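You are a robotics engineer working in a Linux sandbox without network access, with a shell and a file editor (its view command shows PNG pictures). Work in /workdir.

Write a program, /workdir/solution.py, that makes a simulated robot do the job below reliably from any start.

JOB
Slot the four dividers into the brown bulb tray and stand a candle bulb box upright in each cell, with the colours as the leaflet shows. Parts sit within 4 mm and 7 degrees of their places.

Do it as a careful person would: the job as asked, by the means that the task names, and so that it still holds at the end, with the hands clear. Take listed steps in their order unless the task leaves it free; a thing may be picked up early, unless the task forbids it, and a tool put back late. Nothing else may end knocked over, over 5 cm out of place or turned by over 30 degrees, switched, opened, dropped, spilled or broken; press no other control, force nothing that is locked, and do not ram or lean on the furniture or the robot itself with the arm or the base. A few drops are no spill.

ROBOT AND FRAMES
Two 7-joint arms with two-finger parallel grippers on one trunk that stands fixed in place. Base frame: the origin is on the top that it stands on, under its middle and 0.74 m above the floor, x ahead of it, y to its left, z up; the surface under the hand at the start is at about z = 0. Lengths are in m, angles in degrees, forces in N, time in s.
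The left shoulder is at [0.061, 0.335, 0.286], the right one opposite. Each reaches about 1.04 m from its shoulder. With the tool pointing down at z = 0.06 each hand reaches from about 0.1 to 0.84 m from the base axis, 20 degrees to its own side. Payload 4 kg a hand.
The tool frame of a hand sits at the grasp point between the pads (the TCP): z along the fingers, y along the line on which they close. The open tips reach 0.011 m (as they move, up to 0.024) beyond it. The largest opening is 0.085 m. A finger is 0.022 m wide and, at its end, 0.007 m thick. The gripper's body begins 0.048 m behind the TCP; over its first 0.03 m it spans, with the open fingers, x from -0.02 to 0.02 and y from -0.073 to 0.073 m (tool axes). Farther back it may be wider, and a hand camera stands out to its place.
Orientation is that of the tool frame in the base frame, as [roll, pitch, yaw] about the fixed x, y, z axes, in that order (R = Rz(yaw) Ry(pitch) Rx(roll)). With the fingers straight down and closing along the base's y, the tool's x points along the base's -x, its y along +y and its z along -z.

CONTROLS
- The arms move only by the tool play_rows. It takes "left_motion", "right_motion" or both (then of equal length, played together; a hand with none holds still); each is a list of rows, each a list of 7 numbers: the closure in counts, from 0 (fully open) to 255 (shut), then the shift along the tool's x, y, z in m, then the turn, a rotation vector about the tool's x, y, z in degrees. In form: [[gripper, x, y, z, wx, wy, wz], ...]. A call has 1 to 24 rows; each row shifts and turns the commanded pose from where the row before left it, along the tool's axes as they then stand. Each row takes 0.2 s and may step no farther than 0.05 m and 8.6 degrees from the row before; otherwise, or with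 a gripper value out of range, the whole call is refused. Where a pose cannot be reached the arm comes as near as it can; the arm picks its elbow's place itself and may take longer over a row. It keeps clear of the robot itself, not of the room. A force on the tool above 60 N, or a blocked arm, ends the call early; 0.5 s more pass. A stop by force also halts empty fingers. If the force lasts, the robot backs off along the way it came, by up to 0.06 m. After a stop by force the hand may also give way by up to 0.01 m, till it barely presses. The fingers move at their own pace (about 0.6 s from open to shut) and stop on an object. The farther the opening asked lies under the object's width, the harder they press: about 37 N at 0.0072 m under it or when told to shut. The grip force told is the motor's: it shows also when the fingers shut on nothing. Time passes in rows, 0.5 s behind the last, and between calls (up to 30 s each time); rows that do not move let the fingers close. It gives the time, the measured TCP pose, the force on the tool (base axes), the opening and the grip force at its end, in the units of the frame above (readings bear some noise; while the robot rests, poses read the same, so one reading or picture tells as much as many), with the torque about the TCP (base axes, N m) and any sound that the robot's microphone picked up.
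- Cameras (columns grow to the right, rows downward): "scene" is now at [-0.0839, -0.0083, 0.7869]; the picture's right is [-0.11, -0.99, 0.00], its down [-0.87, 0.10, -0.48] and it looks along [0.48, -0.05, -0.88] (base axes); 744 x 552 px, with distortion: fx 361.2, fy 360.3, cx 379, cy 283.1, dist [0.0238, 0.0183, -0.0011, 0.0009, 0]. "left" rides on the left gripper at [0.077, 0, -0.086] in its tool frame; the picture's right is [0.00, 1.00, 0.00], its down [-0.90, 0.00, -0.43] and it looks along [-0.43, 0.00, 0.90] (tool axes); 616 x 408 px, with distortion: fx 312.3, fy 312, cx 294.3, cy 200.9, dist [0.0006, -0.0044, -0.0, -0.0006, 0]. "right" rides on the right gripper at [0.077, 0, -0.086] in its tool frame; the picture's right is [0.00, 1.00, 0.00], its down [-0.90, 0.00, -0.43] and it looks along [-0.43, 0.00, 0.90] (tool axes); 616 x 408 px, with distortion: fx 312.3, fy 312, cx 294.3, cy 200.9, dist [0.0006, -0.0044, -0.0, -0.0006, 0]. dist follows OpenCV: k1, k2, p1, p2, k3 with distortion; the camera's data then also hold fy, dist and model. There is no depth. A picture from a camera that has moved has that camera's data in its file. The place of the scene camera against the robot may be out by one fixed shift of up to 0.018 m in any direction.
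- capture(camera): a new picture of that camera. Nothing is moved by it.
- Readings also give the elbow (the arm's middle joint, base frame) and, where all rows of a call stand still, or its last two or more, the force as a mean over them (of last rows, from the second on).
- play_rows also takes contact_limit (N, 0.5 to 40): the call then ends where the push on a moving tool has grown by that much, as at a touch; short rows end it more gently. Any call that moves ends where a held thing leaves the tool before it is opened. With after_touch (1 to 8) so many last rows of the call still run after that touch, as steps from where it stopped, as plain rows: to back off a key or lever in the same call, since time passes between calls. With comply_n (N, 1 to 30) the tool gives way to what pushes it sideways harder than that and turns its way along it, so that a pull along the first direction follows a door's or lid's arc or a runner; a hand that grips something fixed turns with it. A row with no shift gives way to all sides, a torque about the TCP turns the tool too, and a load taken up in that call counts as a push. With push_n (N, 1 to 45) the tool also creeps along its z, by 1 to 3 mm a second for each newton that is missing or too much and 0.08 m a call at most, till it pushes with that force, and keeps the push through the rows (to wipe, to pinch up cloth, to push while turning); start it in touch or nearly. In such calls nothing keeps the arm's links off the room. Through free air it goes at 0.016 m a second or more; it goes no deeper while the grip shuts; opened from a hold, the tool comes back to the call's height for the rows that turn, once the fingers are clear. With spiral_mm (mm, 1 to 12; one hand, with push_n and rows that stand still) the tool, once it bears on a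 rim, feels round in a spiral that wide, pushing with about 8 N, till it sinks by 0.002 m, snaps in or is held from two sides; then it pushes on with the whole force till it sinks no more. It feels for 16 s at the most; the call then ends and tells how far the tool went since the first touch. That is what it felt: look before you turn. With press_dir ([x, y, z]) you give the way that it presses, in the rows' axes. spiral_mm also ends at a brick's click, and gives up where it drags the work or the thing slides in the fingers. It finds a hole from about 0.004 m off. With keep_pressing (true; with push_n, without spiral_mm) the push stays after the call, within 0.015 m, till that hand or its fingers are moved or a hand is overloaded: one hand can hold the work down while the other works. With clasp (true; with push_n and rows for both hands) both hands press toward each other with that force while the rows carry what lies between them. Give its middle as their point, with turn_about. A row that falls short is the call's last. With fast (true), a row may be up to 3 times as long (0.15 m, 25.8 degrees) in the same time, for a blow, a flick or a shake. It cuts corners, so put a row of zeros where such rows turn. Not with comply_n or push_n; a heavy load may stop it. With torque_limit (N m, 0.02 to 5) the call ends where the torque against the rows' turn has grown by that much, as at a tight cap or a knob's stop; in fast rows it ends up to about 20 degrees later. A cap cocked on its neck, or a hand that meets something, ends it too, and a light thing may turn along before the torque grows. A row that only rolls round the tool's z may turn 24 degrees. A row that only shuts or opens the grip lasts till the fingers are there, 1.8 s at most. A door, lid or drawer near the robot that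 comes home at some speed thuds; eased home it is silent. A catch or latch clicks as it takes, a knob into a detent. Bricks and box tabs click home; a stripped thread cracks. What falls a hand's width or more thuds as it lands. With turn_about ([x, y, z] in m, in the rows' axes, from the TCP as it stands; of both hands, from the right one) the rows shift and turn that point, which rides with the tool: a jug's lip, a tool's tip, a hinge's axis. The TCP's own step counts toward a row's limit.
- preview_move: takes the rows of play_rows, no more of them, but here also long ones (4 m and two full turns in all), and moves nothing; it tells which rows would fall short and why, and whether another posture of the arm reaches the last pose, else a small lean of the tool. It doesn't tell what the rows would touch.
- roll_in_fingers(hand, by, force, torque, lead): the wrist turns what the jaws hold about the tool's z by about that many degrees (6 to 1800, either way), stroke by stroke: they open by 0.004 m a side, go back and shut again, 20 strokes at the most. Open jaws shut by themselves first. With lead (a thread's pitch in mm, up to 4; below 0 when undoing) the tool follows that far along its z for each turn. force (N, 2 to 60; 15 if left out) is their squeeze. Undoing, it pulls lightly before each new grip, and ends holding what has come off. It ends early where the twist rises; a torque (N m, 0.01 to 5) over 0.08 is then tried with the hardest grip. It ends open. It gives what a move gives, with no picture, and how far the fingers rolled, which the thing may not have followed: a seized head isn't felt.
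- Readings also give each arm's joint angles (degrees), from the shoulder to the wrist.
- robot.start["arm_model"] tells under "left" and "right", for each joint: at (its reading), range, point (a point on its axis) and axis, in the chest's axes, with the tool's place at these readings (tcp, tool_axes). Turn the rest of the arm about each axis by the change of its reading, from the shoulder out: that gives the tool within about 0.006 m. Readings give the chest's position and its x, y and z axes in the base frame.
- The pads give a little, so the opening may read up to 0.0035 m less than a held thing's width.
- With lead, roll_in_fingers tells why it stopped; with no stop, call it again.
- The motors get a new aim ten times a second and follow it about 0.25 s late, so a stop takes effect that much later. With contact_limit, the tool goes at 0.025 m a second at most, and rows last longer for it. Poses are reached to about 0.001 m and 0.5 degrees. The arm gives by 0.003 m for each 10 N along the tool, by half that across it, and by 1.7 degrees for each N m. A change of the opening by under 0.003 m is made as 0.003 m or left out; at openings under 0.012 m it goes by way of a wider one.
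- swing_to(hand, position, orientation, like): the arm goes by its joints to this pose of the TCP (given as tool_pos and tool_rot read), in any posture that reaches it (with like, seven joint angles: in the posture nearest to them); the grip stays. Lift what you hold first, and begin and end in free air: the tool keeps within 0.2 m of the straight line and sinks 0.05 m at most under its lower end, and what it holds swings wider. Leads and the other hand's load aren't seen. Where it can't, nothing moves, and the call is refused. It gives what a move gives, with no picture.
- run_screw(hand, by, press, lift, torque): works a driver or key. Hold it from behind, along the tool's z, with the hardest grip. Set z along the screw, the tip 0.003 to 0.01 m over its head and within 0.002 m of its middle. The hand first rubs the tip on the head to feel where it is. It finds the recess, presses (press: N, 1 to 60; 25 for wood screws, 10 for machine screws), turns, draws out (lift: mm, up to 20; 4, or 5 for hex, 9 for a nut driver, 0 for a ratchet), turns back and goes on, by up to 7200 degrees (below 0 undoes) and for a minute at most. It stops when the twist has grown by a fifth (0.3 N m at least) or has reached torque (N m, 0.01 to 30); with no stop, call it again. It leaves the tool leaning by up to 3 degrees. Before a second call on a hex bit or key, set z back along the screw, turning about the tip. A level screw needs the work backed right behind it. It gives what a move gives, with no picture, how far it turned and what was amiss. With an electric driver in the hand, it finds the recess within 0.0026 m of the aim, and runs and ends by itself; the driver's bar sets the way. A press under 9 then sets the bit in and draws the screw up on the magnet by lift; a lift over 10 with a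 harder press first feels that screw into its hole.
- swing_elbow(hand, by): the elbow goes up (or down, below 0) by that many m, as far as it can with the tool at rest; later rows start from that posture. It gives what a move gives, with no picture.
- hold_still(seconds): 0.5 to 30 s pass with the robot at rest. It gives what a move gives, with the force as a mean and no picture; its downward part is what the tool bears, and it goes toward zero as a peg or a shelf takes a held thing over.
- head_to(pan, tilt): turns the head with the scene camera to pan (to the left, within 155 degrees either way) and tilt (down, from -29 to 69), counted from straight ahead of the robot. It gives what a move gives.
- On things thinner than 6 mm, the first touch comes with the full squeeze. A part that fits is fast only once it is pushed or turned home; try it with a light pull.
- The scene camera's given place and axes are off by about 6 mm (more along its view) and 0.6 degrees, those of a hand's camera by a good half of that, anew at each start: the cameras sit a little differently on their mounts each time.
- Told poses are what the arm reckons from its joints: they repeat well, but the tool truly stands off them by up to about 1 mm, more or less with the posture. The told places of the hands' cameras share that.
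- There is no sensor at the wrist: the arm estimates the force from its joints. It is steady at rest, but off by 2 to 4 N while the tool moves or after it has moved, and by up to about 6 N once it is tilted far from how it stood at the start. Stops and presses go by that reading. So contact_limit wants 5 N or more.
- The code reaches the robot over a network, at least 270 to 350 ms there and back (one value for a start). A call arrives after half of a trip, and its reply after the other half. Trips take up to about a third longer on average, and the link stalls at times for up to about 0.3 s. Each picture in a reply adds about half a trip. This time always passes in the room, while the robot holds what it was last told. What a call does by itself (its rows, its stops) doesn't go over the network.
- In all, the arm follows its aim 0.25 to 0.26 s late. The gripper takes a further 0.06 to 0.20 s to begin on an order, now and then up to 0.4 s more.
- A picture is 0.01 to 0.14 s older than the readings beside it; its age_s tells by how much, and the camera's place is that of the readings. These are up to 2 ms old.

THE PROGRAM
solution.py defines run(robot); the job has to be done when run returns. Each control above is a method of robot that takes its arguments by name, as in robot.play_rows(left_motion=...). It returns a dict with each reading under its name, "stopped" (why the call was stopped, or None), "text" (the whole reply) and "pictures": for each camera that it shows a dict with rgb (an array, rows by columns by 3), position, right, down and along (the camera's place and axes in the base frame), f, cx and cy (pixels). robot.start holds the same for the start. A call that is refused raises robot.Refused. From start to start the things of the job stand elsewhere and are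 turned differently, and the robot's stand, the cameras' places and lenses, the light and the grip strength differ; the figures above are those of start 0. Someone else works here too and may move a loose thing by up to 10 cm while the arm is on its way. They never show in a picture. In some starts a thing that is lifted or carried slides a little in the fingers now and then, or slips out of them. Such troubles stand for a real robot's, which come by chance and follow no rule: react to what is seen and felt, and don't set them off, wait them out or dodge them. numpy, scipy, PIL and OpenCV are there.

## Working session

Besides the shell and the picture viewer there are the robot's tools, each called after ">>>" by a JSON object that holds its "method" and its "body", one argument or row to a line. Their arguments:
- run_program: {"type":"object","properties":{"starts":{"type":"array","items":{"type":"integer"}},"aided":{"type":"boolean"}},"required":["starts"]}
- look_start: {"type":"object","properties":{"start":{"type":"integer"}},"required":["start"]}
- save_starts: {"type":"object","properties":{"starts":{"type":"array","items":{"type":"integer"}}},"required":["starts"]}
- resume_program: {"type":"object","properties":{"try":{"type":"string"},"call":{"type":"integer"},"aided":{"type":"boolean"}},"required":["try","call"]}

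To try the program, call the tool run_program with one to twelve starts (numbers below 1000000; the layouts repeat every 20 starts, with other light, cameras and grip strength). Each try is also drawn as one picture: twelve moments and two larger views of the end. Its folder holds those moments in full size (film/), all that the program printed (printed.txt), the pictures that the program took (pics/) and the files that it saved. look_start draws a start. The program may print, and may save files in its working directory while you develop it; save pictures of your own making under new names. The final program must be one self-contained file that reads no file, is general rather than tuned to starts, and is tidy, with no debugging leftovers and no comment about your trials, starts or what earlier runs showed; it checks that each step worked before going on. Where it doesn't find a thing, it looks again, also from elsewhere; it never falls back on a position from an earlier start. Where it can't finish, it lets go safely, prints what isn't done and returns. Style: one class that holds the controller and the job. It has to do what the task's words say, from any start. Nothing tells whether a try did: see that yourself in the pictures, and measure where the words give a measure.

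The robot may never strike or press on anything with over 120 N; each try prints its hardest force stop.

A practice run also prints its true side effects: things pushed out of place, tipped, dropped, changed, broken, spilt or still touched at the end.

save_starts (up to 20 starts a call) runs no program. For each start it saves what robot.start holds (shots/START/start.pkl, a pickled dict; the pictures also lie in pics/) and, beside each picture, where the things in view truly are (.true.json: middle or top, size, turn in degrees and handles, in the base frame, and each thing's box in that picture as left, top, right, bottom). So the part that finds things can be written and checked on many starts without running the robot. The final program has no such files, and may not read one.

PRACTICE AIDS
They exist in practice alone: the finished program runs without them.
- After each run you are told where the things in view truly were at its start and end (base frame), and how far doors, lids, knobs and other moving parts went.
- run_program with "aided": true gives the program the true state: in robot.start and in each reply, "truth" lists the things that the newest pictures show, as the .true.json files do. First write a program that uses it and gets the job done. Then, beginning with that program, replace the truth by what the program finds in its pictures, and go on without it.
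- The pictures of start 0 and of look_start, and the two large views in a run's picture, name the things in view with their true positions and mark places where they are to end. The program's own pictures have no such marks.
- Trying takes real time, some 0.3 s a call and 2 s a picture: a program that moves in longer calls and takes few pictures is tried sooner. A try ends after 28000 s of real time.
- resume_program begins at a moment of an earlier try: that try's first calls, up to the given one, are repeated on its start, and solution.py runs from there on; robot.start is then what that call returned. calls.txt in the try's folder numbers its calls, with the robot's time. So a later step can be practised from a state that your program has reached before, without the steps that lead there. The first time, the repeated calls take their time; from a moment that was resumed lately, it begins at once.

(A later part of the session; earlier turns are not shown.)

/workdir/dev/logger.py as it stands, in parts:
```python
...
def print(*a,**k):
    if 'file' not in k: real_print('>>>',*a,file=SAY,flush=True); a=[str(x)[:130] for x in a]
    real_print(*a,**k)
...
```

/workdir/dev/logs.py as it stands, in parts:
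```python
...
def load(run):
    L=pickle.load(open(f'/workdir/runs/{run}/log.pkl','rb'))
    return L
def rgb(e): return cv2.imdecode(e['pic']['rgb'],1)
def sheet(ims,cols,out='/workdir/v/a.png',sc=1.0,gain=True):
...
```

```bash
cd /workdir; cat src/60_boxes.py src/70_job.py; cat dev/logger.py dev/h_drop.py dev/off.py dev/logs.py dev/brief.sh dev/ed.py
```

```text
    # ------------------------------------------------------------------ the boxes

    def cell_pose(self, cell):
        row, column = cell
        return self.tray @ pose(((0.5 - row) * PITCH[0], (column - 1.5) * PITCH[1], TRAY_FLOOR + BOX[2] / 2))

    def free_turns(self, cell):
        """The turns of a box at which the fingers on its sides keep clear of the neighbouring boxes."""
        row, column = cell
        across = (1 - row, column) not in self.seated
        along = not any((row, column + side) in self.seated for side in (-1, 1))
        return [0, np.pi] * along + [np.pi / 2, -np.pi / 2] * across

    def locate_box(self, box, views):
        expected = box.pose
        self.note_boxes(views[-1])
        found = fit_box(views[-1], box.kind, expected[:3, 3], self.screens(box))
        turn = wrapped(heading(found.pose) - heading(expected), np.pi / 2)
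        if found.support < 0.45 or found.filled < 0.5:
            self.forget(box)
        if found.support < 0.45 or found.filled < 0.5 or apart(found.pose, expected) > (0.02, 0.004)[len(views) - 1]:
            raise Trouble(f"the {box.kind} box is no longer where it was")
        start = upright(*found.pose[:3, 3], heading(expected) + turn)
        box.pose = fit(views, BOX_SHAPE, start, (0.001, 0.001, 0, 0, 0, 0.02), self.screens(box)).pose

    def grip_box(self, hand):
        """Closes the fingers until they hold the box firmly, well short of crushing it."""
        for attempt in range(4):
            if attempt:
                self.grip(hand, BOX[0] + 0.006)
            self.grip(hand, BOX[0] - 0.0008 - self.squeeze[hand])
            force = self.readings[f"{hand}_grasp_force"]
            if force < 2 or 9.5 < force < 14.5:
                break
            self.squeeze[hand] = np.clip(self.squeeze[hand] * 12 / force, 0.0015, self.squeeze[hand] + 0.0015)
        if force < 7:
            raise Trouble("the fingers did not close on a box")

    def take_box(self, boxes, depth):
        """Takes one of the boxes by its top; gives the hand and whether it holds it straight from above."""
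        choices = [(abs(lean) / 25 + 3 * (lean != 0), box, tool_down((0, 0, BOX[2] / 2 + 0.012 - depth), facing,
                                                                    np.radians(lean)) @ pose((0, 0, -0.0118)))
                   for box in boxes for facing in ALL_ROUND[::2] for lean in (0, 12, 24, 32, 40, 52, 65, -24, -40)]
        for hand in ("right", "left"):
            plan = self.plan_grasp(hand, choices, 0.056)
            if plan:
                self.pick_up(plan, self.locate_box, self.grip_box)
                box = self.load[hand]
                box.in_hand = box.in_hand @ upright(0, 0, 0, np.arctan2(-plan.grasp[0, 1], plan.grasp[1, 1]))
                return hand, plan.grasp[2, 2] < -0.99
        return None, False

    def measure_hold(self, view, box):
        """Finds how the box sits in the fingers, since it may have slid."""
        found = max((fit([view], SQUEEZED_BOX_SHAPE, shifted(view.carrier @ box.in_hand, -sunk * UP),
                         (0.002, 0.0007, 0.004, 0.008, 0.03, 0.008)) for sunk in (0, 0.006, 0.012)),
                    key=lambda found: found.support)
        if found.support > 0.45:
            box.in_hand = inverse(view.carrier) @ found.pose

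    def set_box_aside(self, hand):
        """Stands the held box on a free spot from which it can be taken straight from above."""
        spots = BENCH[self.open_bench(BENCH, 0.06) & (self.unseen < 0.35)]
        others = [thing.pose[:3, 3] for thing in self.boxes] + [self.rack[:3, 3] + [0, -0.06, 0]]
        room = np.linalg.norm((spots[:, None] - others)[..., :2], axis=2).min(1)
        handy = np.linalg.norm(spots - self.arms["right"].shoulder * [1, 1, 0], axis=1)
        score = np.minimum(room, 0.12) - 0.3 * np.abs(handy - 0.33) - 0.05 * np.linalg.norm(spots - self.tray[:3, 3], axis=1)
        score -= 0.3 * np.maximum(np.linalg.norm(spots - self.arms[hand].shoulder * [1, 1, 0], axis=1) - 0.55, 0)
        best = spots[np.argsort(-score)[:12:3]]
        target = self.carry_over(hand, [upright(*spot[:2], BOX[2] / 2, yaw) for spot in best for yaw in ALL_ROUND], [])
        self.measure_hold(self.look(hand), self.load[hand])
        self.move_fully(hand, shifted(target @ inverse(self.load[hand].in_hand), 0.03 * UP), contact_limit=7)
        if self.lower(hand, target) > 0.012:
            raise Trouble("something is in the way of the box")
        self.boxes.append(self.let_go(hand, target, 0.056))

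    def enter_cell(self, hand, target, sides):
        """Dips one lower corner of the box into its cell, nudges that corner out to the walls, and
        straightens the box as it goes down. Backs out and gives False if it is held up."""
        side = np.round(target[:3, :3].T @ self.tray[:3, :3] @ np.r_[sides, 0])
        corner, tilt = (side - UP) * BOX / 2, np.cross(UP, side * 0.005 / BOX)
        path = [target @ pose(corner - side * inset + (TRAY[2] - TRAY_FLOOR - depth) * UP, tilt * tilted)
                @ pose(-corner) @ inverse(self.load[hand].in_hand)
                for inset, depth, tilted in ((0, -0.052, 0), (0, -0.036, 0), (0.0025, -0.008, 1), (0.0025, 0.002, 1),
                                             (-0.0012, 0.0045, 1), (-0.0002, 0.013, 1), (0, 0.025, 0))]
        if not (self.move(hand, *path[:3], step=0.005, contact_limit=7)
                or self.move(hand, *path[3:], step=0.002, contact_limit=10)):
            return True
        self.move_fully(hand, *[point for point in path[::-1] if point[2, 3] > self.tool(hand)[2, 3]], step=0.005)
        return False

    def stand_box(self, cell):
        """Takes a box of the cell's colour and stands it in the cell."""
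        colour, turns = self.pattern[cell], self.free_turns(cell)
        depth = 0.028 if turns else 0.018
        for _ in range(3):
            self.search_bench()
            hand, straight = self.take_box([box for box in self.boxes if box.kind == colour], depth)
            if hand is None:
                raise Trouble(f"no {colour} box can be taken")
            if straight and hand == "right":
                break
            self.set_box_aside(hand)
        else:
            raise Trouble(f"no {colour} box can be taken from above")
        targets = [self.cell_pose(cell) @ upright(0, 0, 0, turn) for turn in turns or ALL_ROUND[::2]]
        target = self.carry_over(hand, targets, ["tray", *self.seated.values()], 0 if turns else depth)
        row, column = cell
        inward = -1 if column == 3 else 1
        for sides in ((1 - 2 * row, inward), (1 - 2 * row, -inward), (2 * row - 1, inward), (2 * row - 1, -inward)):
            view = self.look(hand)
            self.measure_hold(view, self.load[hand])
            target = self.refit_tray(view, self.load[hand]) @ target
            if self.enter_cell(hand, target, sides):
                tips = apply(inverse(self.load[hand].in_hand), tip_reach(BOX[0]) * UP)[2]
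                self.lower(hand, target, -0.003 if turns else BOX[2] / 2 - tips + 0.002)
                self.seated[cell] = self.let_go(hand, target, BOX[0] + 0.008)
                return self.check_seated(HANDS[::-1], [cell], [self.look(hand)])
        raise Trouble(f"the {colour} box does not go into its cell")

    def box_rise(self, views, cell):
        """How far a box stands above the floor of its cell, or None if it is not there."""
        box, place = self.seated[cell], self.cell_pose(cell)
        found = max((fit(views, BOX_SHAPE, shifted(place, rise * UP), (0.0015, 0.0015, 0.005, 0, 0, 0.02),
                         self.screens(box)) for rise in (0, 0.012, 0.024)), key=lambda found: found.support)
        top = apply(found.pose, LATTICE[7::8] * (BOX - [0.008, 0.008, 0]))
        coloured = max(sample(view.colours[box.kind], project(view, top)[None]).mean() for view in views)
        if found.support < 0.3 or coloured < 0.4 or apart(found.pose, place) > 0.005:
            return None
        return found.pose[2, 3] - place[2, 3]

    def press_box(self, hands, cell, _):
        """Pushes gently with the shut fingers on the top of a box."""
        goals = [self.cell_pose(cell) @ tool_down(BOX[2] / 2 * UP, facing, lean) @ pose((0.002 - tip_reach(0)) * UP)
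                 for facing in ALL_ROUND[::2] for lean in (0, 0.2)]
        hand, goal = self.reach_over_tray(hands, goals, 0)
        self.move(hand, goal, step=0.01, contact_limit=12)
        self.move_fully(hand, shifted(goal, 0.07 * UP))

    # ------------------------------------------------------------------ the job

    def set_up(self):
        """Finds the tray, calibrates the cameras on it, reads the leaflet and finds the boxes."""
        overview, board, sheet = self.find_fixtures()
        views = self.calibrate_hand("right")
        self.leaflet = fit(views, LEAFLET_SHAPE, self.leaflet, (0.006, 0.006, 0, 0, 0, 0.02)).pose
        self.calibrate("scene", [(self.tray, board), (self.leaflet, sheet)], 1e-5)
        for view in (overview, *views):
            self.note_boxes(view)
        self.read_leaflet(overview)
        self.search_bench()
        self.calibrate_hand("left")

    def put_away(self, hand):
        """Lifts the hand clear, and sets down whatever it still holds."""
        height = self.tool(hand)[2, 3]
        if height < 0.2:
            self.move(hand, shifted(self.aim[hand], (0.2 - height) * UP), contact_limit=12)
        if self.load[hand]:
            (self.set_box_aside if self.load[hand].kind in COLOURS else self.return_divider)(hand)

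    def persist(self, step):
        """Does a step; after a mishap it frees the hands, looks at the bench again and goes on."""
        setbacks = Counter()
        while True:
            try:
                return step()
            except (Trouble, self.robot.Refused) as trouble:
                setbacks[len(self.seated)] += 1
                if setbacks[len(self.seated)] > 5:
                    raise
                print(f"Trying again: {trouble}")
            with contextlib.suppress(Trouble, self.robot.Refused):
                for hand in HANDS:
                    self.put_away(hand)
                self.dividers = []
                self.unseen = np.maximum(self.unseen, 0.3)
                if self.pattern:
                    self.note_boxes(self.overview())

    def fit_dividers(self):
        """Slots in the long divider and then the short ones, checking each kind before going on."""
        for kind in DIVIDER_LENGTH:
            slots = [slot for slot in SLOTS if SLOTS[slot][0] == kind]
            for slot in slots:
                if slot not in self.seated:
                    self.slot_divider(slot)
            self.check_seated(HANDS, slots)

    def fill_cells(self):
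        """Fills the back row and then the front row, and checks the full tray."""
        for cell in FILLING_ORDER:
            if cell not in self.seated:
                self.stand_box(cell)
        self.check_seated(HANDS[::-1], CELLS)

    def work(self):
        try:
            for hand in HANDS:
                self.move(hand, shifted(self.aim[hand], max(0.37 - self.aim[hand][2, 3], 0.01) * UP))
            for step in (self.set_up, self.fit_dividers, self.fill_cells):
                self.persist(step)
            print("Done: the dividers and the boxes are in the tray.")
        except (Trouble, self.robot.Refused) as trouble:
            undone = [slot for slot in SLOTS if slot not in self.seated]
            undone += [f"box {column + 1} of the {('back', 'front')[row]} row"
                       for row, column in CELLS if (row, column) not in self.seated]
            print(f"Stopped: {trouble}. Not done: {', '.join(undone) or 'the last check'}.")
        for hand in HANDS:
            with contextlib.suppress(Trouble, self.robot.Refused):
                self.put_away(hand)
                self.park(hand)


def run(robot):
    BulbTrayJob(robot).work()


# ---- development wrapper: logs pictures, truth and steps
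import pickle, time, traceback, functools, inspect
np.set_printoptions(suppress=True,linewidth=200,precision=2)
SAY=open('say.txt','w'); real_print=print
def print(*a,**k):
    if 'file' not in k: real_print('>>>',*a,file=SAY,flush=True); a=[str(x)[:130] for x in a]
    real_print(*a,**k)
class Dev(BulbTrayJob):
    log=[]; truth=[]; depth=0
    def say(s,*a): print('%6.1f'%s.readings['clock'],*a,file=SAY,flush=True)
    def look(s,camera):
        cap=s.robot.capture; got={}
        def spy(camera): r=cap(camera=camera); got.update(r); return r
        real=s.robot; s.robot=Record(capture=spy)
        try: v=super().look(camera)
        finally: s.robot=real
        p=dict(got['pictures'][camera]); p['rgb']=cv2.imencode('.png',p['rgb'])[1]; s.truth=got.get('truth',[]); v.truth=s.truth; v.n=len(s.log)
        tag=' '.join(f.function for f in inspect.stack()[1:4] if f.function not in('wrap','look_at','overview','persist'))
        state=pickle.dumps({k:getattr(s,k) for k in ('mounts','tray','rack','leaflet','boxes','dividers','seated','load','pattern','wall','unseen','casts')})
        s.log.append(dict(tag=tag,cam=camera,pic=p,truth=s.truth,state=state,read={k:v for k,v in s.readings.items() if k not in('pictures','truth')}))
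        return v
    def off(s,P,name,period=np.pi,frame=None):
        T=[t for t in s.truth if name in t['name']]
        if not T: return 'no truth'
        t=min(T,key=lambda t:np.linalg.norm(P[:3,3]-t['centre'])); d=P[:3,3]-t['centre']
        if frame is not None: d=frame[:3,:3].T@d
        return '%s yaw %.1f tilt %.1f/%s'%((d*1000).round(1),np.degrees(wrapped(heading(P)-np.radians(t['yaw']),period)),np.degrees(np.arccos(min(1,P[2,2]))),t['tilt'])
    def calibrate_hand(s,h):
        V=super().calibrate_hand(h); s.say('cal',h,len(V),'tray',s.off(s.tray@pose((0,0,0.04)),'brown bulb tray',np.pi/2),'mount',((s.mounts[h]-CAMERA_MOUNT)[:3,3]*1000).round(1)); return V
    def read_leaflet(s,v): super().read_leaflet(v); s.say('pattern',''.join(s.pattern[c][0] for c in CELLS),'boxes',len(s.boxes))
    def search_bench(s):
        n=len(s.log); super().search_bench()
        if len(s.log)>n: s.say('searched',len(s.log)-n,'missing',dict(s.missing_boxes()),'boxes',len(s.boxes))
    def find_dividers(s,*a):
        super().find_dividers(*a); s.say('rack',s.off(s.rack@pose((0,0,.013)),'rack',np.pi/2),[(d.kind,s.off(d.pose,' divider',frame=d.pose)) for d in s.dividers])
    def pick_up(s,plan,*a):
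        try: super().pick_up(plan,*a)
        finally: s.say(' pick',plan.hand,plan.thing.kind,plan.thing.pose[:2,3].round(2),'lean %.0f gap %.3f'%(np.degrees(np.arccos(-plan.grasp[2,2].clip(-1,1))),plan.gap),s.off(plan.thing.pose,plan.thing.kind+' ',np.pi/2,plan.thing.pose@plan.grasp),'F',s.readings[plan.hand+'_grasp_force'],'#',len(s.log)-1)
    def measure_hold(s,view,box):
        a=view.carrier@box.in_hand; super().measure_hold(view,box); b=view.carrier@box.in_hand
        s.say('   hold was',s.off(a,box.kind+' c',np.pi/2,a),'now',s.off(b,box.kind+' c',np.pi/2,a),'#',view.n)
    def refit_tray(s,view,held):
        c=super().refit_tray(view,held); s.say('   tray',s.off(s.tray@pose((0,0,0.04)),'brown bulb tray',np.pi/2),'kept' if np.allclose(c,np.eye(4)) else '',*(['card',s.off(view.carrier@held.in_hand,held.kind+' d',np.pi,view.carrier@held.in_hand)] if held.kind not in COLOURS else [])); return c
    def lower(s,hand,target,*a):
        r=super().lower(hand,target,*a)
        if r>max(a[0] if a else 0,0)+0.003: s.say('   lowered to',round(r*1000,1))
        return r
    def enter_cell(s,*a):
        r=super().enter_cell(*a)
        if not r: s.say('   BLOCKED',a[2])
        return r
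    def move(s,hand,*p,**o):
        r=super().move(hand,*p,**o)
        if r and (o.get('contact_limit')!=7 or 'force on the tool' not in r): s.say('   stop',r[:90],s.tool(hand)[:3,3],s.readings[hand+'_ft_force'])
        return r
    def take_reply(s,hand,reply,aim):
        h=[l for l in reply['text'].split('\n') if 'heard' in l]
        if h: s.say('HEARD',h)
        if 'left the tool' in (reply['stopped'] or ''): s.say('SLIPPED',reply['stopped'][:40],reply[hand+'_tool_pos'],'from',s.load[hand] and s.load[hand].pose[:3,3].round(3))
        return super().take_reply(hand,reply,aim)
    def press_box(s,*a): s.say('   PRESS',a[1]); super().press_box(*a)
    def straighten_divider(s,*a): s.say('   STRAIGHTEN',a[1]); super().straighten_divider(*a)
    def divider_rise(s,views,slot):
        e=super().divider_rise(views,slot); s.say('   check',slot,e if e is None else (e*1000).round(1),s.off(s.slot_pose(slot),' divider')); return e
    def box_rise(s,views,cell):
        view=views[-1]; e=super().box_rise(views,cell); s.say('   check',cell,e if e is None else round(e*1000,1),s.off(s.cell_pose(cell),'bulb box',np.pi/2),'#',view.n); return e
#HOOKS
def run(robot):
    j=Dev(robot); t=time.process_time()
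    try: j.work()
    finally: pickle.dump(j.log,open('log.pkl','wb')); print('cpu',round(time.process_time()-t),'pictures',len(j.log),'clock',j.readings['clock'])
    def drop(s,kind,offset,rng):
        if not any(d.kind==kind for d in s.dividers): return False
        d=[d for d in s.dividers if d.kind==kind]; d=d[rng.integers(len(d))]
        plan=s.plan_grasp('left',[(abs(l)/10,d,s.divider_grasp(f,np.radians(l))) for f in (0,np.pi) for l in (0,15,-15,25,-25)],0.02)
        s.pick_up(plan,s.locate_divider,s.grip_divider); h=rng.uniform(0.045,0.1)
        s.move('left',shifted(d.pose@plan.grasp,h*UP+offset*d.pose[:3,1])); s.load['left']=None; s.grip('left',0.014); s.move('left',shifted(s.aim['left'],0.08*UP)); s.look('left')
        T=[t for t in s.truth if 'divider' in t['name'] and 'rack' not in t['name']]
        s.say('NOTE drop',kind,'h %.3f off %.4f'%(h,offset),[(apply(inverse(s.rack),t['centre']).round(3).tolist(),t['tilt']) for t in T if t['tilt']>3])
        s.dividers+=[d]*all(t['tilt']<8 for t in T if t['centre'][2]<0.1); return any(t['tilt']>=8 for t in T)
    def survey(s):
        s.overview()
        for f,l in (((0,180),(0,15)),((90,-90),(20,10,0))):
            with contextlib.suppress(Trouble): s.look_at('left',apply(s.rack,0.03*UP),0.3,heading(s.rack)+np.radians(f),l)
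        s.say('NOTE final',[(t['name'],apply(inverse(s.rack),t['centre']).round(3).tolist(),t['tilt'],round(t['yaw']-np.degrees(heading(s.rack)))) for t in s.truth if 'divider' in t['name'] and t['tilt']>3])
    def read_leaflet(s,v): s.pattern={}
    def fit_dividers(s):
        rng=np.random.default_rng(int(abs(s.tray[1,3])*1e7)); s.find_rack('left'); kind='long' if rng.random()<0.5 else 'short'
        if kind=='short': s.slot_divider('long divider')
        for off in (0,0,0,0.0025,-0.003,0.004):
            if s.drop(kind,off*rng.choice([-1,1]),rng): break
        if kind=='short':
            for slot in ('middle divider','left divider'):
                with contextlib.suppress(Trouble): s.slot_divider(slot)
        s.survey()
    def fill_cells(s): pass
    def persist(s,step): step()
import sys; sys.path.insert(0,'/workdir/dev')
from truth import truth,start
import glob
exec(''.join(open(f).read() for f in sorted(glob.glob('/workdir/src/*.py'))))
class FakeRobot:
    class Refused(Exception): pass
    def __init__(s,st): s.start=st
def make(i):
    s=BulbTrayJob(FakeRobot(start(i))); s.readings=dict(s.readings)
    for t in truth(i):
        c,y=np.array(t['centre']),np.radians(t['yaw']); n=t['name']; kind=n.split()[0]
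        if 'tray leaflet' in n: s.leaflet=upright(c[0],c[1],0,y+np.pi/2)@pose((-0.0965,0,0))
        elif 'bulb tray' in n: s.tray=upright(c[0],c[1],0,y+np.pi/2); s.wall=c[1]-0.595
        elif 'rack' in n: s.rack=upright(c[0],c[1],0,y)
        elif 'bulb box' in n: s.boxes.append(Record(kind=kind,pose=upright(*c,y),size=BOX))
        elif ' divider' in n: s.dividers.append(Record(kind=kind,pose=upright(*c,y),size=np.array([DIVIDER_LENGTH[kind],CARD,DIVIDER_HEIGHT])))
    def swing(p):
        hand,j=p.hand,p.joints
        s.readings[hand+'_joint angles']=np.degrees(j); T=s.forward(hand,j[None])[0][0]
        s.readings[hand+'_tool_pos']=T[:3,3]; s.readings[hand+'_tool_rot']=Rotation.from_matrix(T[:3,:3]).as_euler('xyz',degrees=True); s.aim[hand]=T
    s.swing=swing
    for h in HANDS: s.park(h)
    return s
import logs
np.set_printoptions(suppress=True,linewidth=200,precision=2)
def blank(i):
    s=BulbTrayJob(FakeRobot(start(i%20))); s.readings=dict(s.readings); return s
def replay(s,e):
    s.readings=dict(e['read']); s.robot.capture=lambda camera:{'pictures':{camera:dict(e['pic'],rgb=logs.rgb(e))}}
    for h in HANDS: s.opening[h]=s.readings[h+'_grip_width']
    v=s.look(e['cam']); v.truth=e.get('truth'); v.tag=e['tag']; return v
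def tpose(T,name):
    o=[]
    for t in T:
        c,y=np.array(t['centre']),np.radians(t['yaw'])
        if name in t['name']:
            o.append(upright(c[0],c[1],0,y+np.pi/2)@pose((-0.0965,0,0)) if 'leaflet' in name else upright(c[0],c[1],0,y+np.pi/2) if 'tray' in name else upright(c[0],c[1],0,y) if 'rack' in name else upright(*c,y))
    return o
def show(v,sc=1,mask=False):
    im=np.clip(v.image,0,None)**0.8*150
    if mask: im[...,0]+=60*(v.nearness>0)
    return cv2.resize(np.clip(im,0,255).astype(np.uint8),None,fx=sc,fy=sc,interpolation=cv2.INTER_CUBIC)
def draw(im,v,frame,lines,col=(255,0,255),sc=1):
    for l in lines:
        p=(project(v,apply(frame,l[:6].reshape(2,3)))+.5)*sc-.5
        if p.min()>-5e3: cv2.line(im,np.int32(p[0]*8),np.int32(p[1]*8),col,1,cv2.LINE_AA,3)
def drawfit(im,v,f,sc=1):
    for p in f.parts:
        if p.view is v:
            for q,w,n in zip(project(v,apply(f.pose,p.points)),p.weights,p.normals):
                q=(q+.5)*sc-.5; d=n[::-1]*[1,-1]*2*sc; cv2.line(im,np.int32((q-d)*8),np.int32((q+d)*8),(int(255*(1-w)),int(255*w),0),1,cv2.LINE_AA,3)
def err(a,b,period=np.pi): return np.r_[(a[:3,3]-b[:3,3])*1000,np.degrees(wrapped(heading(a)-heading(b),period))]
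RICH=['005_start0']+['007_start%d'%i for i in (1,2,3,4)]+['008_start%d'%i for i in (4,5,6,7,8,9)]
def calibrated(r):
    import pickle
    M=pickle.load(open('/workdir/v/mounts.pkl','rb')); s=blank(int(r.split('start')[1]))
    for h in HANDS: s.mounts[h]=M[r,h]
    return s,logs.load(r)
def strip(v,F,w,h,res,marks=(-0.0015,0.0015)):
    u,vv=np.meshgrid(np.arange(-w/2,w/2,res),np.arange(h/2,-h/2,-res))
    im=cv2.remap(v.image,project(v,apply(F,np.dstack([u,vv,0*u]))).astype(np.float32),None,cv2.INTER_CUBIC)
    im=np.clip(im,0,None)**0.8*190; im=np.clip(im,0,255).astype(np.uint8)
    for g in marks:
        y=int(round((h/2-g)/res)); im[y,::6]=(0,255,255)
    return im
LEAN=['009_start%d'%i for i in list(range(10,20))+[0,1]]
def num(r): return int(r.split('start')[1])
def first_truth(r,L):
    T=list(truth(num(r)))
    for e in L:
        if e['tag'].split()[0] in ('gripped','carried'): break
        for t in e['truth']:
            if not any(u['name']==t['name'] and np.linalg.norm(np.subtract(u['centre'],t['centre']))<0.012 for u in T): T.append(t)
    return T
import pickle
def restore(r,k,L=None):
    L=L or logs.load(r); e=L[k]; s=blank(num(r)); vars(s).update(pickle.loads(e['state']))
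    for c in s.casts: s.casts[c]=list(s.casts[c])
    v=replay(s,e); s.aim={h:s.tool(h) for h in HANDS}; return s,v
import pickle,cv2,numpy as np
def load(run):
    L=pickle.load(open(f'/workdir/runs/{run}/log.pkl','rb'))
    return L
def rgb(e): return cv2.imdecode(e['pic']['rgb'],1)
def sheet(ims,cols,out='/workdir/v/a.png',sc=1.0,gain=True):
    o=[]
    for i in ims:
        if gain: g=np.percentile(i,99); i=np.clip(255*(i/max(g,40))**0.8,0,255).astype(np.uint8)
        if sc!=1: i=cv2.resize(i,None,fx=sc,fy=sc,interpolation=cv2.INTER_CUBIC if sc>1 else cv2.INTER_AREA)
        o.append(i)
    H=max(i.shape[0] for i in o); W=max(i.shape[1] for i in o)
    o=[np.pad(i,((0,H-i.shape[0]),(0,W-i.shape[1]),(0,0))) for i in o]
    while len(o)%cols: o.append(o[0]*0)
    cv2.imwrite(out,np.vstack([np.hstack(o[k:k+cols]) for k in range(0,len(o),cols)])[...,::-1])
#!/bin/bash
# usage: brief.sh 013  -> unusual lines of each run
for d in /workdir/runs/$1_*; do echo "== $(basename $d) $(tail -1 $d/say.txt)"; grep -E "lowered|PRESS|STRAIGHTEN|SLIP|stop|HEARD|BLOCKED|Trying|Stopped|None|NOTE" $d/say.txt | cut -c1-${2:-150} | head -${3:-14}; done
def sub(f,a,b):
    f='/workdir/src/'+f if '/' not in f else f
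    import glob; f=glob.glob(f+'*')[0]
    s=open(f).read(); assert s.count(a)==1,(f,s.count(a),a); open(f,'w').write(s.replace(a,b))
```

```bash
cd /workdir; dev/brief.sh 014 260; cat dev/v1.py; ls runs; ls runs/014_start46
```

```text
== 014_start40 >>> cpu 14 pictures 33 clock 218.1
 144.5 NOTE drop long h 0.050 off 0.0000 []
 163.1 NOTE drop long h 0.073 off 0.0000 []
 182.3 NOTE drop long h 0.053 off 0.0000 []
 200.9 NOTE drop long h 0.085 off 0.0025 [([-0.003, -0.1, 0.02], 112)]
 215.1 NOTE final [('long divider', [-0.003, -0.1, 0.02], 112, -181)]
== 014_start41 >>> cpu 11 pictures 20 clock 144.9
 138.7 SLIPPED stopped in row 6 (left hand): the held t [0.4111, 0.2268, 0.1855] from [0.41 0.23 0.04]
>>> Stopped: the long part slipped out of the fingers. Not done: long divider, middle divider, left divider, right divider, box 1 of the back row, box 2 of the back row, box 3 of the back row, box 4 of the back row, box 1 of the front row, box 2 of the front r
== 014_start42 >>> cpu 15 pictures 36 clock 323.5
 179.0 NOTE drop short h 0.066 off 0.0000 []
 198.2 NOTE drop short h 0.048 off 0.0000 [([0.001, -0.093, 0.018], 125)]
 253.7    lowered to 56.7
 257.9    lowered to 56.4
 262.1    lowered to 56.2
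 266.3    lowered to 56.3
 270.4    lowered to 55.9
 274.5    lowered to 55.9
 279.3    lowered to 36.7
 300.8 NOTE final [('short divider', [0.001, -0.095, 0.017], 124, 0), ('short divider', [0.001, 0.059, 0.192], 17, 90)]
 310.6    lowered to 17.2
== 014_start44 >>> cpu 15 pictures 38 clock 262.6
 153.8    lowered to 3.3
 173.0 HEARD ['heard: thud']
 176.0 NOTE drop short h 0.093 off 0.0000 []
 196.3 NOTE drop short h 0.054 off 0.0000 []
 216.5 NOTE drop short h 0.072 off 0.0000 [([0.0, -0.061, 0.039], 5)]
 236.5 NOTE drop short h 0.092 off -0.0025 [([0.0, -0.061, 0.039], 5), ([-0.0, 0.001, 0.043], 49), ([0.005, 0.023, 0.039], 7)]
 259.7 NOTE final [('short divider', [0.0, -0.061, 0.039], 5, 0), ('short divider', [-0.0, 0.001, 0.043], 49, 0), ('short divider', [0.005, 0.023, 0.039], 7, 0)]
== 014_start46 >>> cpu 14 pictures 33 clock 226.9
 151.4 NOTE drop long h 0.081 off 0.0000 []
 166.9 HEARD ['heard: thud']
 170.6 NOTE drop long h 0.093 off 0.0000 []
 190.0 NOTE drop long h 0.061 off 0.0000 []
 208.6 NOTE drop long h 0.091 off 0.0025 [([-0.002, 0.039, 0.044], 49), ([-0.001, 0.017, 0.039], 7)]
 221.5 NOTE final [('long divider', [-0.002, 0.039, 0.044], 49, 0), ('short divider', [-0.001, 0.017, 0.039], 7, 0)]
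== 014_start48 >>> cpu 12 pictures 22 clock 164.1
 153.8 NOTE drop long h 0.084 off 0.0000 [([0.002, -0.058, 0.039], 6)]
>>> Stopped: the long divider is no longer where it was. Not done: long divider, middle divider, left divider, right divider, box 1 of the back row, box 2 of the back row, box 3 of the back row, box 4 of the back row, box 1 of the front row, box 2 of the front
== 014_start49 >>> cpu 14 pictures 33 clock 235.6
 155.2 NOTE drop long h 0.046 off 0.0000 []
 174.6 NOTE drop long h 0.086 off 0.0000 []
 191.4 HEARD ['heard: thud']
 194.6 NOTE drop long h 0.080 off 0.0000 []
 214.3 NOTE drop long h 0.085 off 0.0025 [([0.001, 0.038, 0.043], 49), ([-0.001, 0.016, 0.039], 7)]
 228.4 NOTE final [('long divider', [0.001, 0.038, 0.043], 49, 0), ('short divider', [-0.001, 0.016, 0.039], 7, 0)]
== 014_start50 >>> cpu 12 pictures 30 clock 212.0
 158.0 NOTE drop long h 0.077 off 0.0000 []
 177.2 NOTE drop long h 0.055 off 0.0000 []
 196.0 NOTE drop long h 0.091 off 0.0000 [([0.0, -0.036, 0.044], 49), ([0.0, -0.014, 0.039], 7)]
 209.2 NOTE final [('long divider', [0.0, -0.036, 0.044], 49, -181), ('short divider', [0.0, -0.014, 0.039], 7, -181)]
== 014_start53 >>> cpu 16 pictures 39 clock 311.1
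 194.4 NOTE drop short h 0.059 off 0.0000 []
 213.3 NOTE drop short h 0.073 off 0.0000 []
 232.9 NOTE drop short h 0.052 off 0.0000 []
 251.7 NOTE drop short h 0.067 off 0.0025 [([0.0, -0.062, 0.039], 7), ([0.001, -0.041, 0.044], 49)]
 307.4 NOTE final [('short divider', [0.0, -0.062, 0.039], 7, 1), ('short divider', [0.001, -0.041, 0.044], 49, 1)]
== 014_start55 >>> cpu 13 pictures 28 clock 209.1
 178.9 NOTE drop short h 0.068 off 0.0000 []
 195.2 HEARD ['heard: thud']
 198.4 NOTE drop short h 0.091 off 0.0000 [([-0.001, -0.054, 0.039], 6)]
>>> Stopped: the short divider is no longer where it was. Not done: middle divider, left divider, right divider, box 1 of the back row, box 2 of the back row, box 3 of the back row, box 4 of the back row, box 1 of the front row, box 2 of the front row, box 3 o
import sys; sys.path.insert(0,'/workdir/dev')
import logs
L=logs.load(sys.argv[1])
if len(sys.argv)==2:
    print([(i,e['tag']) for i,e in enumerate(L)])
else:
    idx=eval(sys.argv[2]); logs.sheet([logs.rgb(L[i]) for i in idx],int(sys.argv[3]),sc=float(sys.argv[4]) if len(sys.argv)>4 else 1)
002_start0
003_start0
004_start0
005_start0
006_start0
007_start1
007_start2
007_start3
007_start4
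008_start4
008_start5
008_start6
008_start7
008_start8
008_start9
009_start0
009_start1
009_start10
009_start11
009_start12
009_start13
009_start14
009_start15
009_start16
009_start17
009_start18
009_start19
010_start0
010_start1
011_start12
011_start13
011_start16
011_start18
011_start19
011_start2
011_start8
011_start9
012_start10
012_start11
012_start13
012_start14
012_start15
012_start17
012_start3
012_start4
012_start5
012_start6
012_start7
012_start9
013_start23
013_start24
013_start25
013_start26
013_start27
013_start30
013_start31
013_start34
013_start35
013_start37
014_start40
014_start41
014_start42
014_start44
014_start46
014_start48
014_start49
014_start50
014_start53
014_start55
calls.txt
film
film.png
log.pkl
pics
printed.txt
say.txt
solution.py
```

```bash
cd /workdir; cat > dev/t1.py <<'E'
import sys; sys.path.insert(0,'/workdir/dev')
import logs
ims=[]
for n in (40,42,44,46,50,53):
    L=logs.load('014_start%d'%n); S=[e for e in L if e['tag'].startswith('survey') and e['cam']!='scene']
    ims+=[logs.rgb(e) for e in S[-2:]]
logs.sheet(ims,3,sc=0.95)
E
python3 dev/t1.py; cat runs/014_start42/say.txt | cut -c1-200 | tail -32; cat runs/014_start53/say.txt | cut -c1-200 | tail -14
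```

```text
  51.3 cal right 7 tray [0.7 1.5 0. ] yaw -0.2 tilt 0.0/0 mount [-2.4 -0.5  5.6]
 106.0 cal left 7 tray [ 0.2 -0.1  0. ] yaw -0.2 tilt 0.0/0 mount [ 2.4 -0.3 -8.3]
 127.7 rack [-0.   0.5  0. ] yaw -0.2 tilt 0.0/0 [('short', '[-0.5  0.2  0. ] yaw -0.2 tilt 0.1/0'), ('short', '[-0.6 -0.3 -0. ] yaw -0.2 tilt 0.1/0'), ('short', '[ 0.2  0.8 -0. ] yaw -0.2 tilt 0.9/0'
 148.4  pick left long [0.31 0.15] lean 0 gap 0.013 [ 0.3 -0.1  0. ] yaw -0.5 tilt 0.0/0 F 31.4 # 19
 150.9    tray [ 0.3 -0.1  0. ] yaw -0.3 tilt 0.0/0  card [ 0.4  0.1 -0.8] yaw -0.1 tilt 0.2/0
 174.5  pick left short [0.24 0.13] lean 0 gap 0.013 [-0.6 -0.4  0. ] yaw -0.2 tilt 0.0/0 F 31.2 # 22
 179.0 NOTE drop short h 0.066 off 0.0000 []
 193.5  pick left short [0.2  0.12] lean 0 gap 0.014 [-0.5 -0.8  0. ] yaw -0.2 tilt 0.0/0 F 31.6 # 25
 198.2 NOTE drop short h 0.048 off 0.0000 [([0.001, -0.093, 0.018], 125)]
 213.2  pick left short [0.28 0.14] lean 0 gap 0.013 [-0.1 -0.9 -0. ] yaw -0.3 tilt 0.0/0 F 31.2 # 28
 218.5    tray [ 0.2 -0.2  0. ] yaw -0.2 tilt 0.0/0  card [-1.2  0.1  0.1] yaw -0.2 tilt 0.1/0
 244.3  pick left short [0.24 0.13] lean 0 gap 0.020 [-7.2 -0.5  0. ] yaw -0.3 tilt 0.0/0 F 30.7 # 31
 249.8    tray [ 0.1 -0.2  0. ] yaw -0.1 tilt 0.0/0  card [-8.1 -0.3 -0.1] yaw -0.1 tilt 0.2/0
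 253.7    lowered to 56.7
 257.9    lowered to 56.4
 262.1    lowered to 56.2
 266.3    lowered to 56.3
 270.4    lowered to 55.9
 274.5    lowered to 55.9
 279.3    lowered to 36.7
 300.8 NOTE final [('short divider', [0.001, -0.095, 0.017], 124, 0), ('short divider', [0.001, 0.059, 0.192], 17, 90)]
>>> Done: the dividers and the boxes are in the tray.
 310.6    lowered to 17.2
>>> cpu 15 pictures 36 clock 323.5
 189.7  pick left short [0.21 0.07] lean 0 gap 0.013 [ 0.7 -0.4  0. ] yaw -0.7 tilt 0.0/0 F 20.6 # 21
 194.4 NOTE drop short h 0.059 off 0.0000 []
 208.3  pick left short [0.25 0.08] lean 0 gap 0.014 [0.3 0.1 0. ] yaw -0.7 tilt 0.0/0 F 20.6 # 24
 213.3 NOTE drop short h 0.073 off 0.0000 []
 227.5  pick left short [0.25 0.08] lean 0 gap 0.014 [0.3 0.  0. ] yaw 0.2 tilt 0.0/0 F 20.0 # 27
 232.9 NOTE drop short h 0.052 off 0.0000 []
 247.1  pick left short [0.21 0.07] lean 0 gap 0.013 [ 0.7 -0.1  0. ] yaw 0.1 tilt 0.0/0 F 20.3 # 30
 251.7 NOTE drop short h 0.067 off 0.0025 [([0.0, -0.062, 0.039], 7), ([0.001, -0.041, 0.044], 49)]
 266.8  pick left short [0.25 0.08] lean 15 gap 0.022 [0.3 0.3 0.1] yaw 0.5 tilt 0.0/0 F 20.7 # 33
 271.8    tray [-1.2 -0.3 -0. ] yaw -0.1 tilt 0.0/0  card [ 0.8  0.4 -0.5] yaw -0.2 tilt 0.1/0
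 289.2  pick left short [0.17 0.06] lean 0 gap 0.020 [-0.8 -2.6  0. ] yaw -0.6 tilt 0.4/7 F 0.0 # 35
 307.4 NOTE final [('short divider', [0.0, -0.062, 0.039], 7, 1), ('short divider', [0.001, -0.041, 0.044], 49, 1)]
>>> Done: the dividers and the boxes are in the tray.
>>> cpu 16 pictures 39 clock 311.1
```

View /workdir/v/a.png

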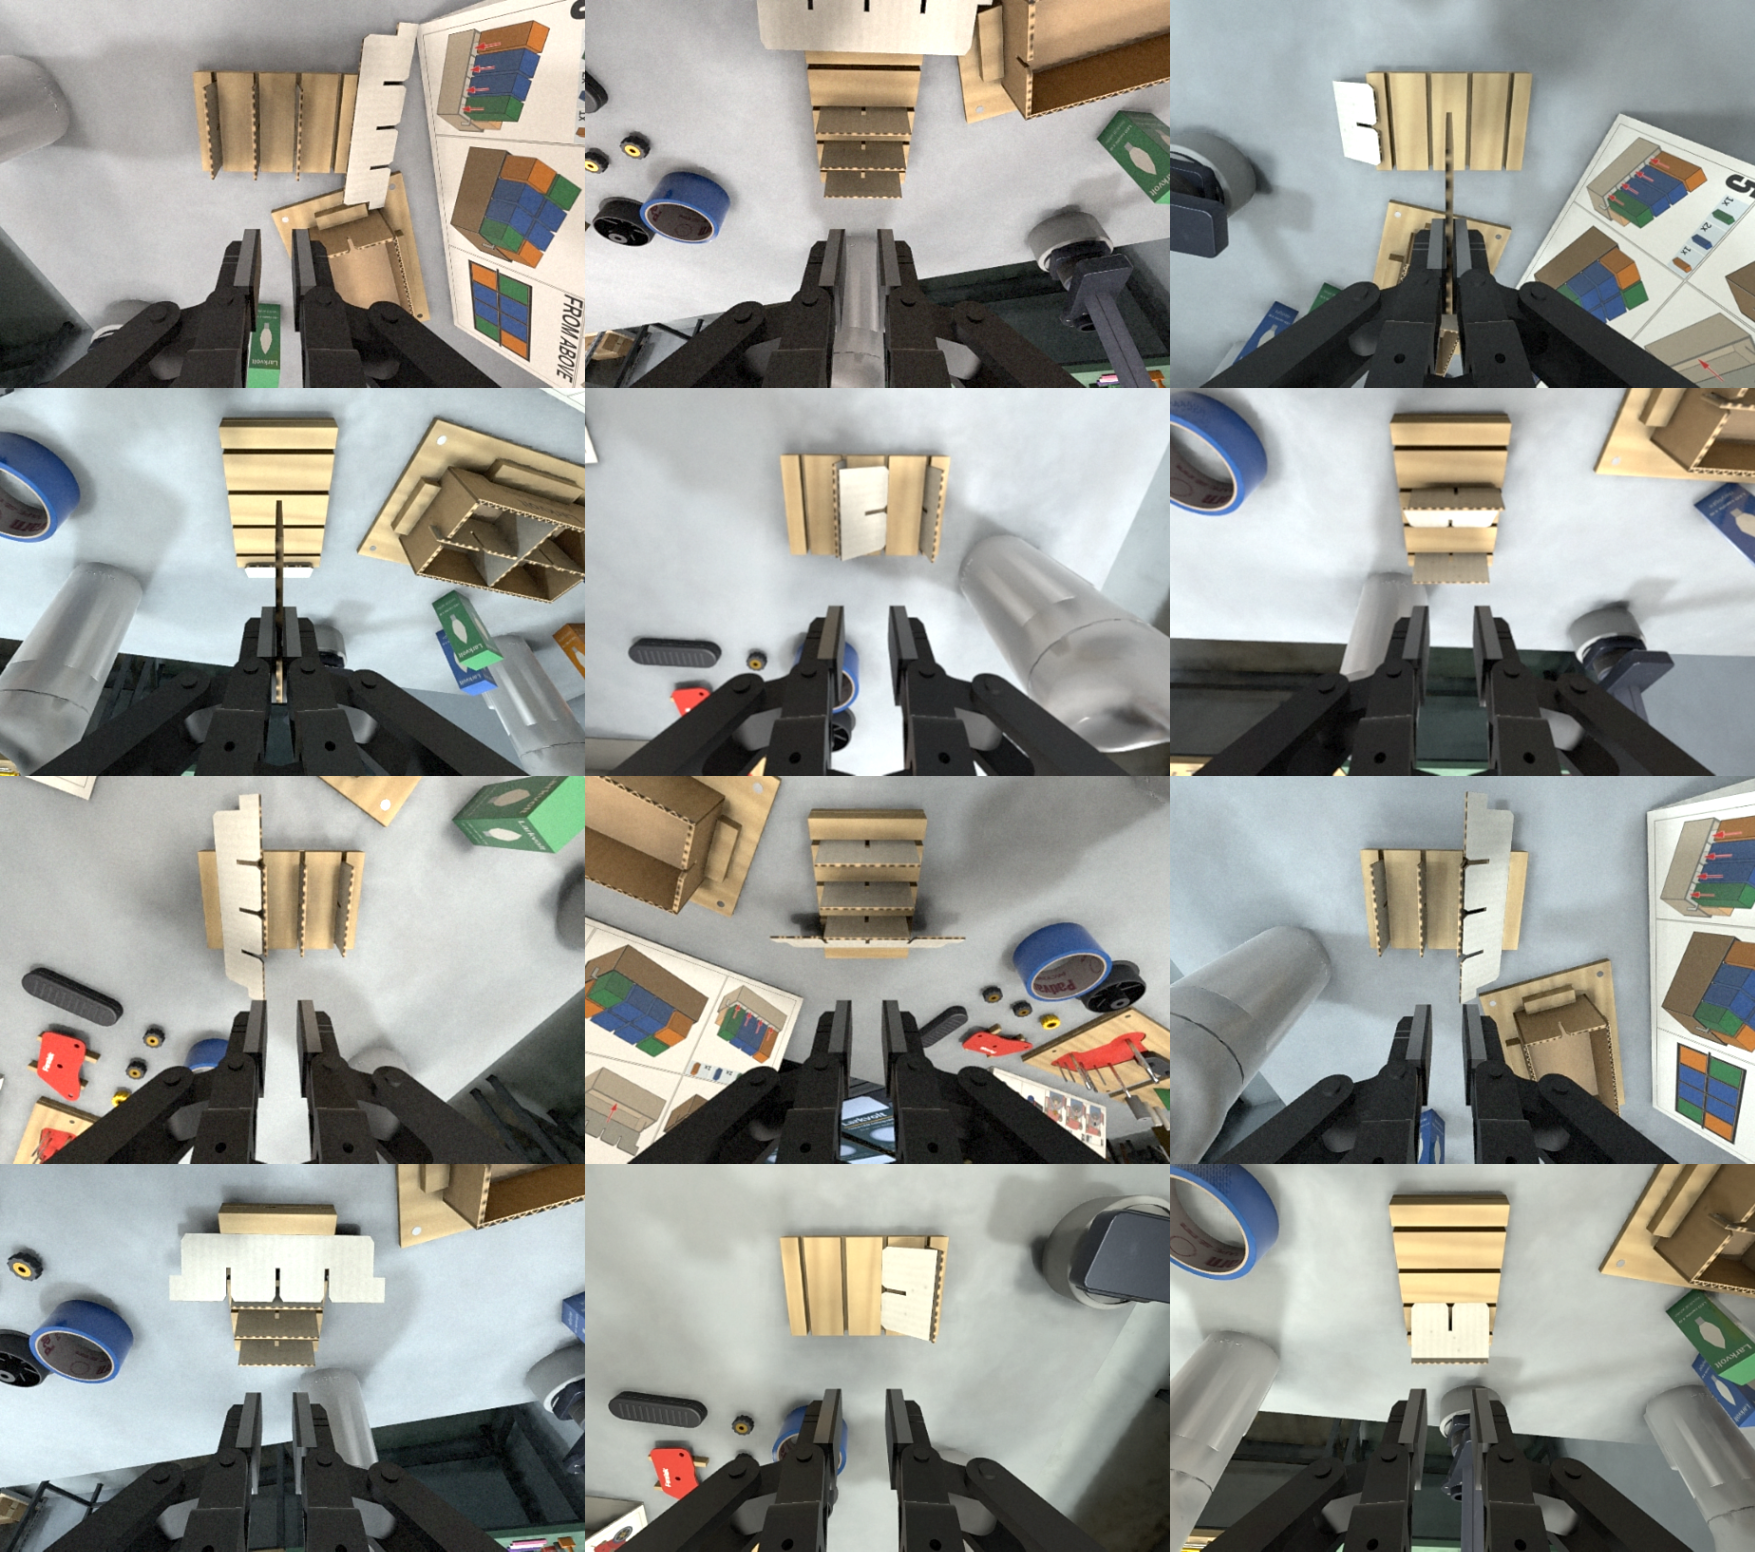

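```bash
cd /workdir; for d in runs/0*; do if [ -f $d/calls.txt ]; then n=$(grep -c "left the tool\|held t" $d/calls.txt); [ "$n" != 0 ] && echo $d $n; fi; done; grep -l -i "slip" runs/*/say.txt runs/*/printed.txt 2>/dev/null; grep -h -i -B2 "SLIP" runs/01[0-4]*/say.txt | cut -c1-190; head -5 runs/014_start41/calls.txt | cut -c1-200; cat dev/truth.py; cat dev/h_div.py
```

```text
runs/011_start9/say.txt
runs/013_start30/say.txt
runs/014_start41/say.txt
runs/011_start9/printed.txt
runs/013_start30/printed.txt
runs/014_start41/printed.txt
>>> Trying again: the left divider does not go in
 578.2    lowered to 16.4
>>> Trying again: the short part slipped out of the fingers
--
 118.9 cal left 7 tray [ 0.1 -0.2  0. ] yaw -0.3 tilt 0.0/0 mount [-1.   3.5  2.9]
 134.3 rack [ 0.4 -0.3  0. ] yaw -0.2 tilt 0.0/0 [('long', '[ 0.  -0.5  0. ] yaw -0.4 tilt 0.3/0'), ('short', '[ 0.  -1.1 -0. ] yaw -0.2 tilt 1.0/0'), ('short', '[ 0.4 -0.4 -0. ] yaw -0.2 ti
 152.1 SLIPPED stopped in row 5 (left hand): the held t [0.3185, 0.3257, 0.155] from [0.32 0.33 0.04]
 153.7  pick left long [0.32 0.33] lean 0 gap 0.013 [0.  0.8 0. ] yaw -0.5 tilt 0.0/0 F 33.4 # 19
>>> Trying again: the long part slipped out of the fingers
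--
 104.7 cal left 7 tray [-0.   0.3 -0. ] yaw -0.1 tilt 0.0/0 mount [ 1.5  2.6 -3.4]
 120.6 rack [-0.1  0.3  0. ] yaw -0.4 tilt 0.0/0 [('long', '[ 0.2 -0.   0. ] yaw -0.6 tilt 0.3/0'), ('short', '[ 0.1 -0.3 -0. ] yaw -0.1 tilt 0.4/0'), ('short', '[-0.   0.8 -0. ] yaw -0.5 ti
 138.7 SLIPPED stopped in row 6 (left hand): the held t [0.4111, 0.2268, 0.1855] from [0.41 0.23 0.04]
 140.5  pick left long [0.41 0.23] lean 0 gap 0.013 [ 0.2  0.2 -0. ] yaw -0.8 tilt 0.0/0 F 24.4 # 19
>>> Stopped: the long part slipped out of the fingers. Not done: long divider, middle divider, left divider, right divider, box 1 of the back row, box 2 of the back row, box 3 of the back ro
1 1.1 s play_rows
2 2.8 s play_rows
3 5.2 s swing_to
4 8.1 s swing_to
5 9.5 s head_to
import json, pickle, numpy as np
def truth(i):
    T={}
    for c in ['scene','left','right']:
        for t in json.load(open(f'/workdir/shots/{i}/pics/000_{c}.true.json'))['things']: T[(t['name'],tuple(t['centre']))]=t
    return list(T.values())
def start(i): return pickle.load(open(f'/workdir/shots/{i}/start.pkl','rb'))
    def fill_cells(s): s.look('scene')
```

```bash
cd /workdir; grep -l -i -E "left the tool|held t|thud" runs/*/printed.txt runs/*/say.txt 2>/dev/null; grep -h -i -E "left the tool|held t" runs/00*/printed.txt | cut -c1-260 | head; python3 - <<'E'
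import sys; sys.path.insert(0,'dev')
import logs
L=logs.load('014_start46')
for t in L[-1]['truth']: print({k:v for k,v in t.items() if k!='box'})
E
```

```text
runs/005_start0/printed.txt
runs/008_start6/printed.txt
runs/009_start17/printed.txt
runs/009_start18/printed.txt
runs/013_start30/say.txt
runs/014_start41/say.txt
runs/014_start44/say.txt
runs/014_start46/say.txt
runs/014_start49/say.txt
runs/014_start55/say.txt
TROUBLE the right arm stopped: stopped (right hand): the held thing left the tool; the commanded pose is now the measured one 0.8, 63.4, -52.5]
stopped (right hand): the held thing left the tool; the commanded pose is now the measured one
STOP lift stopped in row 6 (left hand): the held thing left the tool; the commanded pose is now the measured one ([], 251.2)
TROUBLE stopped in row 6 (left hand): the held thing left the tool; the commanded pose is now the measured one ([], 251.2)
long TROUBLE stopped in row 5 (left hand): the held thing left the tool; the commanded pose is now the measured one ([], 29.9) [0.42  0.186 0.156]
short short short TROUBLE stopped in row 6 (left hand): the held thing left the tool; the commanded pose is now the measured one (['heard: thud'], 106.8) [0.257 0.32  0.197]
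{'name': 'long divider', 'centre': [0.343, 0.206, 0.044], 'size': [0.191, 0.003, 0.058], 'yaw': -58.0, 'tilt': 49, 'foot_top_z': [0.024, 0.063]}
{'name': 'short divider', 'centre': [0.259, 0.153, 0.039], 'size': [0.082, 0.003, 0.058], 'yaw': -58.0, 'tilt': 0, 'foot_top_z': [0.01, 0.068]}
{'name': 'short divider', 'centre': [0.293, 0.174, 0.039], 'size': [0.082, 0.003, 0.058], 'yaw': -58.0, 'tilt': 0, 'foot_top_z': [0.01, 0.068]}
{'name': 'short divider', 'centre': [0.325, 0.194, 0.039], 'size': [0.082, 0.003, 0.058], 'yaw': -58.0, 'tilt': 7, 'foot_top_z': [0.01, 0.068]}
{'name': 'green candle bulb box', 'centre': [0.307, -0.329, 0.05], 'size': [0.038, 0.038, 0.1], 'yaw': 2.0, 'tilt': 0, 'foot_top_z': [0.0, 0.1]}
{'name': 'blue candle bulb box', 'centre': [0.503, -0.266, 0.05], 'size': [0.038, 0.038, 0.1], 'yaw': 35.0, 'tilt': 0, 'foot_top_z': [0.0, 0.1]}
{'name': 'blue candle bulb box', 'centre': [0.183, -0.39, 0.05], 'size': [0.038, 0.038, 0.1], 'yaw': 4.0, 'tilt': 0, 'foot_top_z': [0.0, 0.1]}
{'name': 'orange candle bulb box', 'centre': [0.388, -0.202, 0.05], 'size': [0.038, 0.038, 0.1], 'yaw': -10.0, 'tilt': 0, 'foot_top_z': [0.0, 0.1]}
{'name': 'orange candle bulb box', 'centre': [0.294, -0.498, 0.05], 'size': [0.038, 0.038, 0.1], 'yaw': -59.0, 'tilt': 0, 'foot_top_z': [0.0, 0.1]}
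{'name': 'blue candle bulb box', 'centre': [0.511, -0.344, 0.05], 'size': [0.038, 0.038, 0.1], 'yaw': 58.0, 'tilt': 0, 'foot_top_z': [0.0, 0.1]}
{'name': 'blue candle bulb box', 'centre': [0.185, -0.115, 0.05], 'size': [0.038, 0.038, 0.1], 'yaw': -66.0, 'tilt': 0, 'foot_top_z': [0.0, 0.1]}
{'name': 'green candle bulb box', 'centre': [0.187, 0.013, 0.05], 'size': [0.038, 0.038, 0.1], 'yaw': 173.0, 'tilt': 0, 'foot_top_z': [0.0, 0.1]}
{'name': 'divider rack', 'centre': [0.31, 0.184, 0.013], 'size': [0.1, 0.16, 0.026], 'yaw': -58.0, 'tilt': 0, 'foot_top_z': [0.0, 0.026]}
{'name': 'brown bulb tray', 'centre': [0.34, -0.055, 0.04], 'size': [0.179, 0.092, 0.062], 'yaw': -90.0, 'tilt': 0, 'foot_top_z': [0.009, 0.071]}
{'name': 'blue tape roll', 'centre': [0.262, 0.435, 0.024], 'size': [0.093, 0.093, 0.048], 'yaw': -90.0, 'tilt': 0, 'foot_top_z': [0.0, 0.048]}
{'name': 'black thumb nut', 'centre': [0.357, 0.431, 0.008], 'size': [0.026, 0.026, 0.015], 'yaw': -90.0, 'tilt': 0, 'foot_top_z': [0.0, 0.015]}
```

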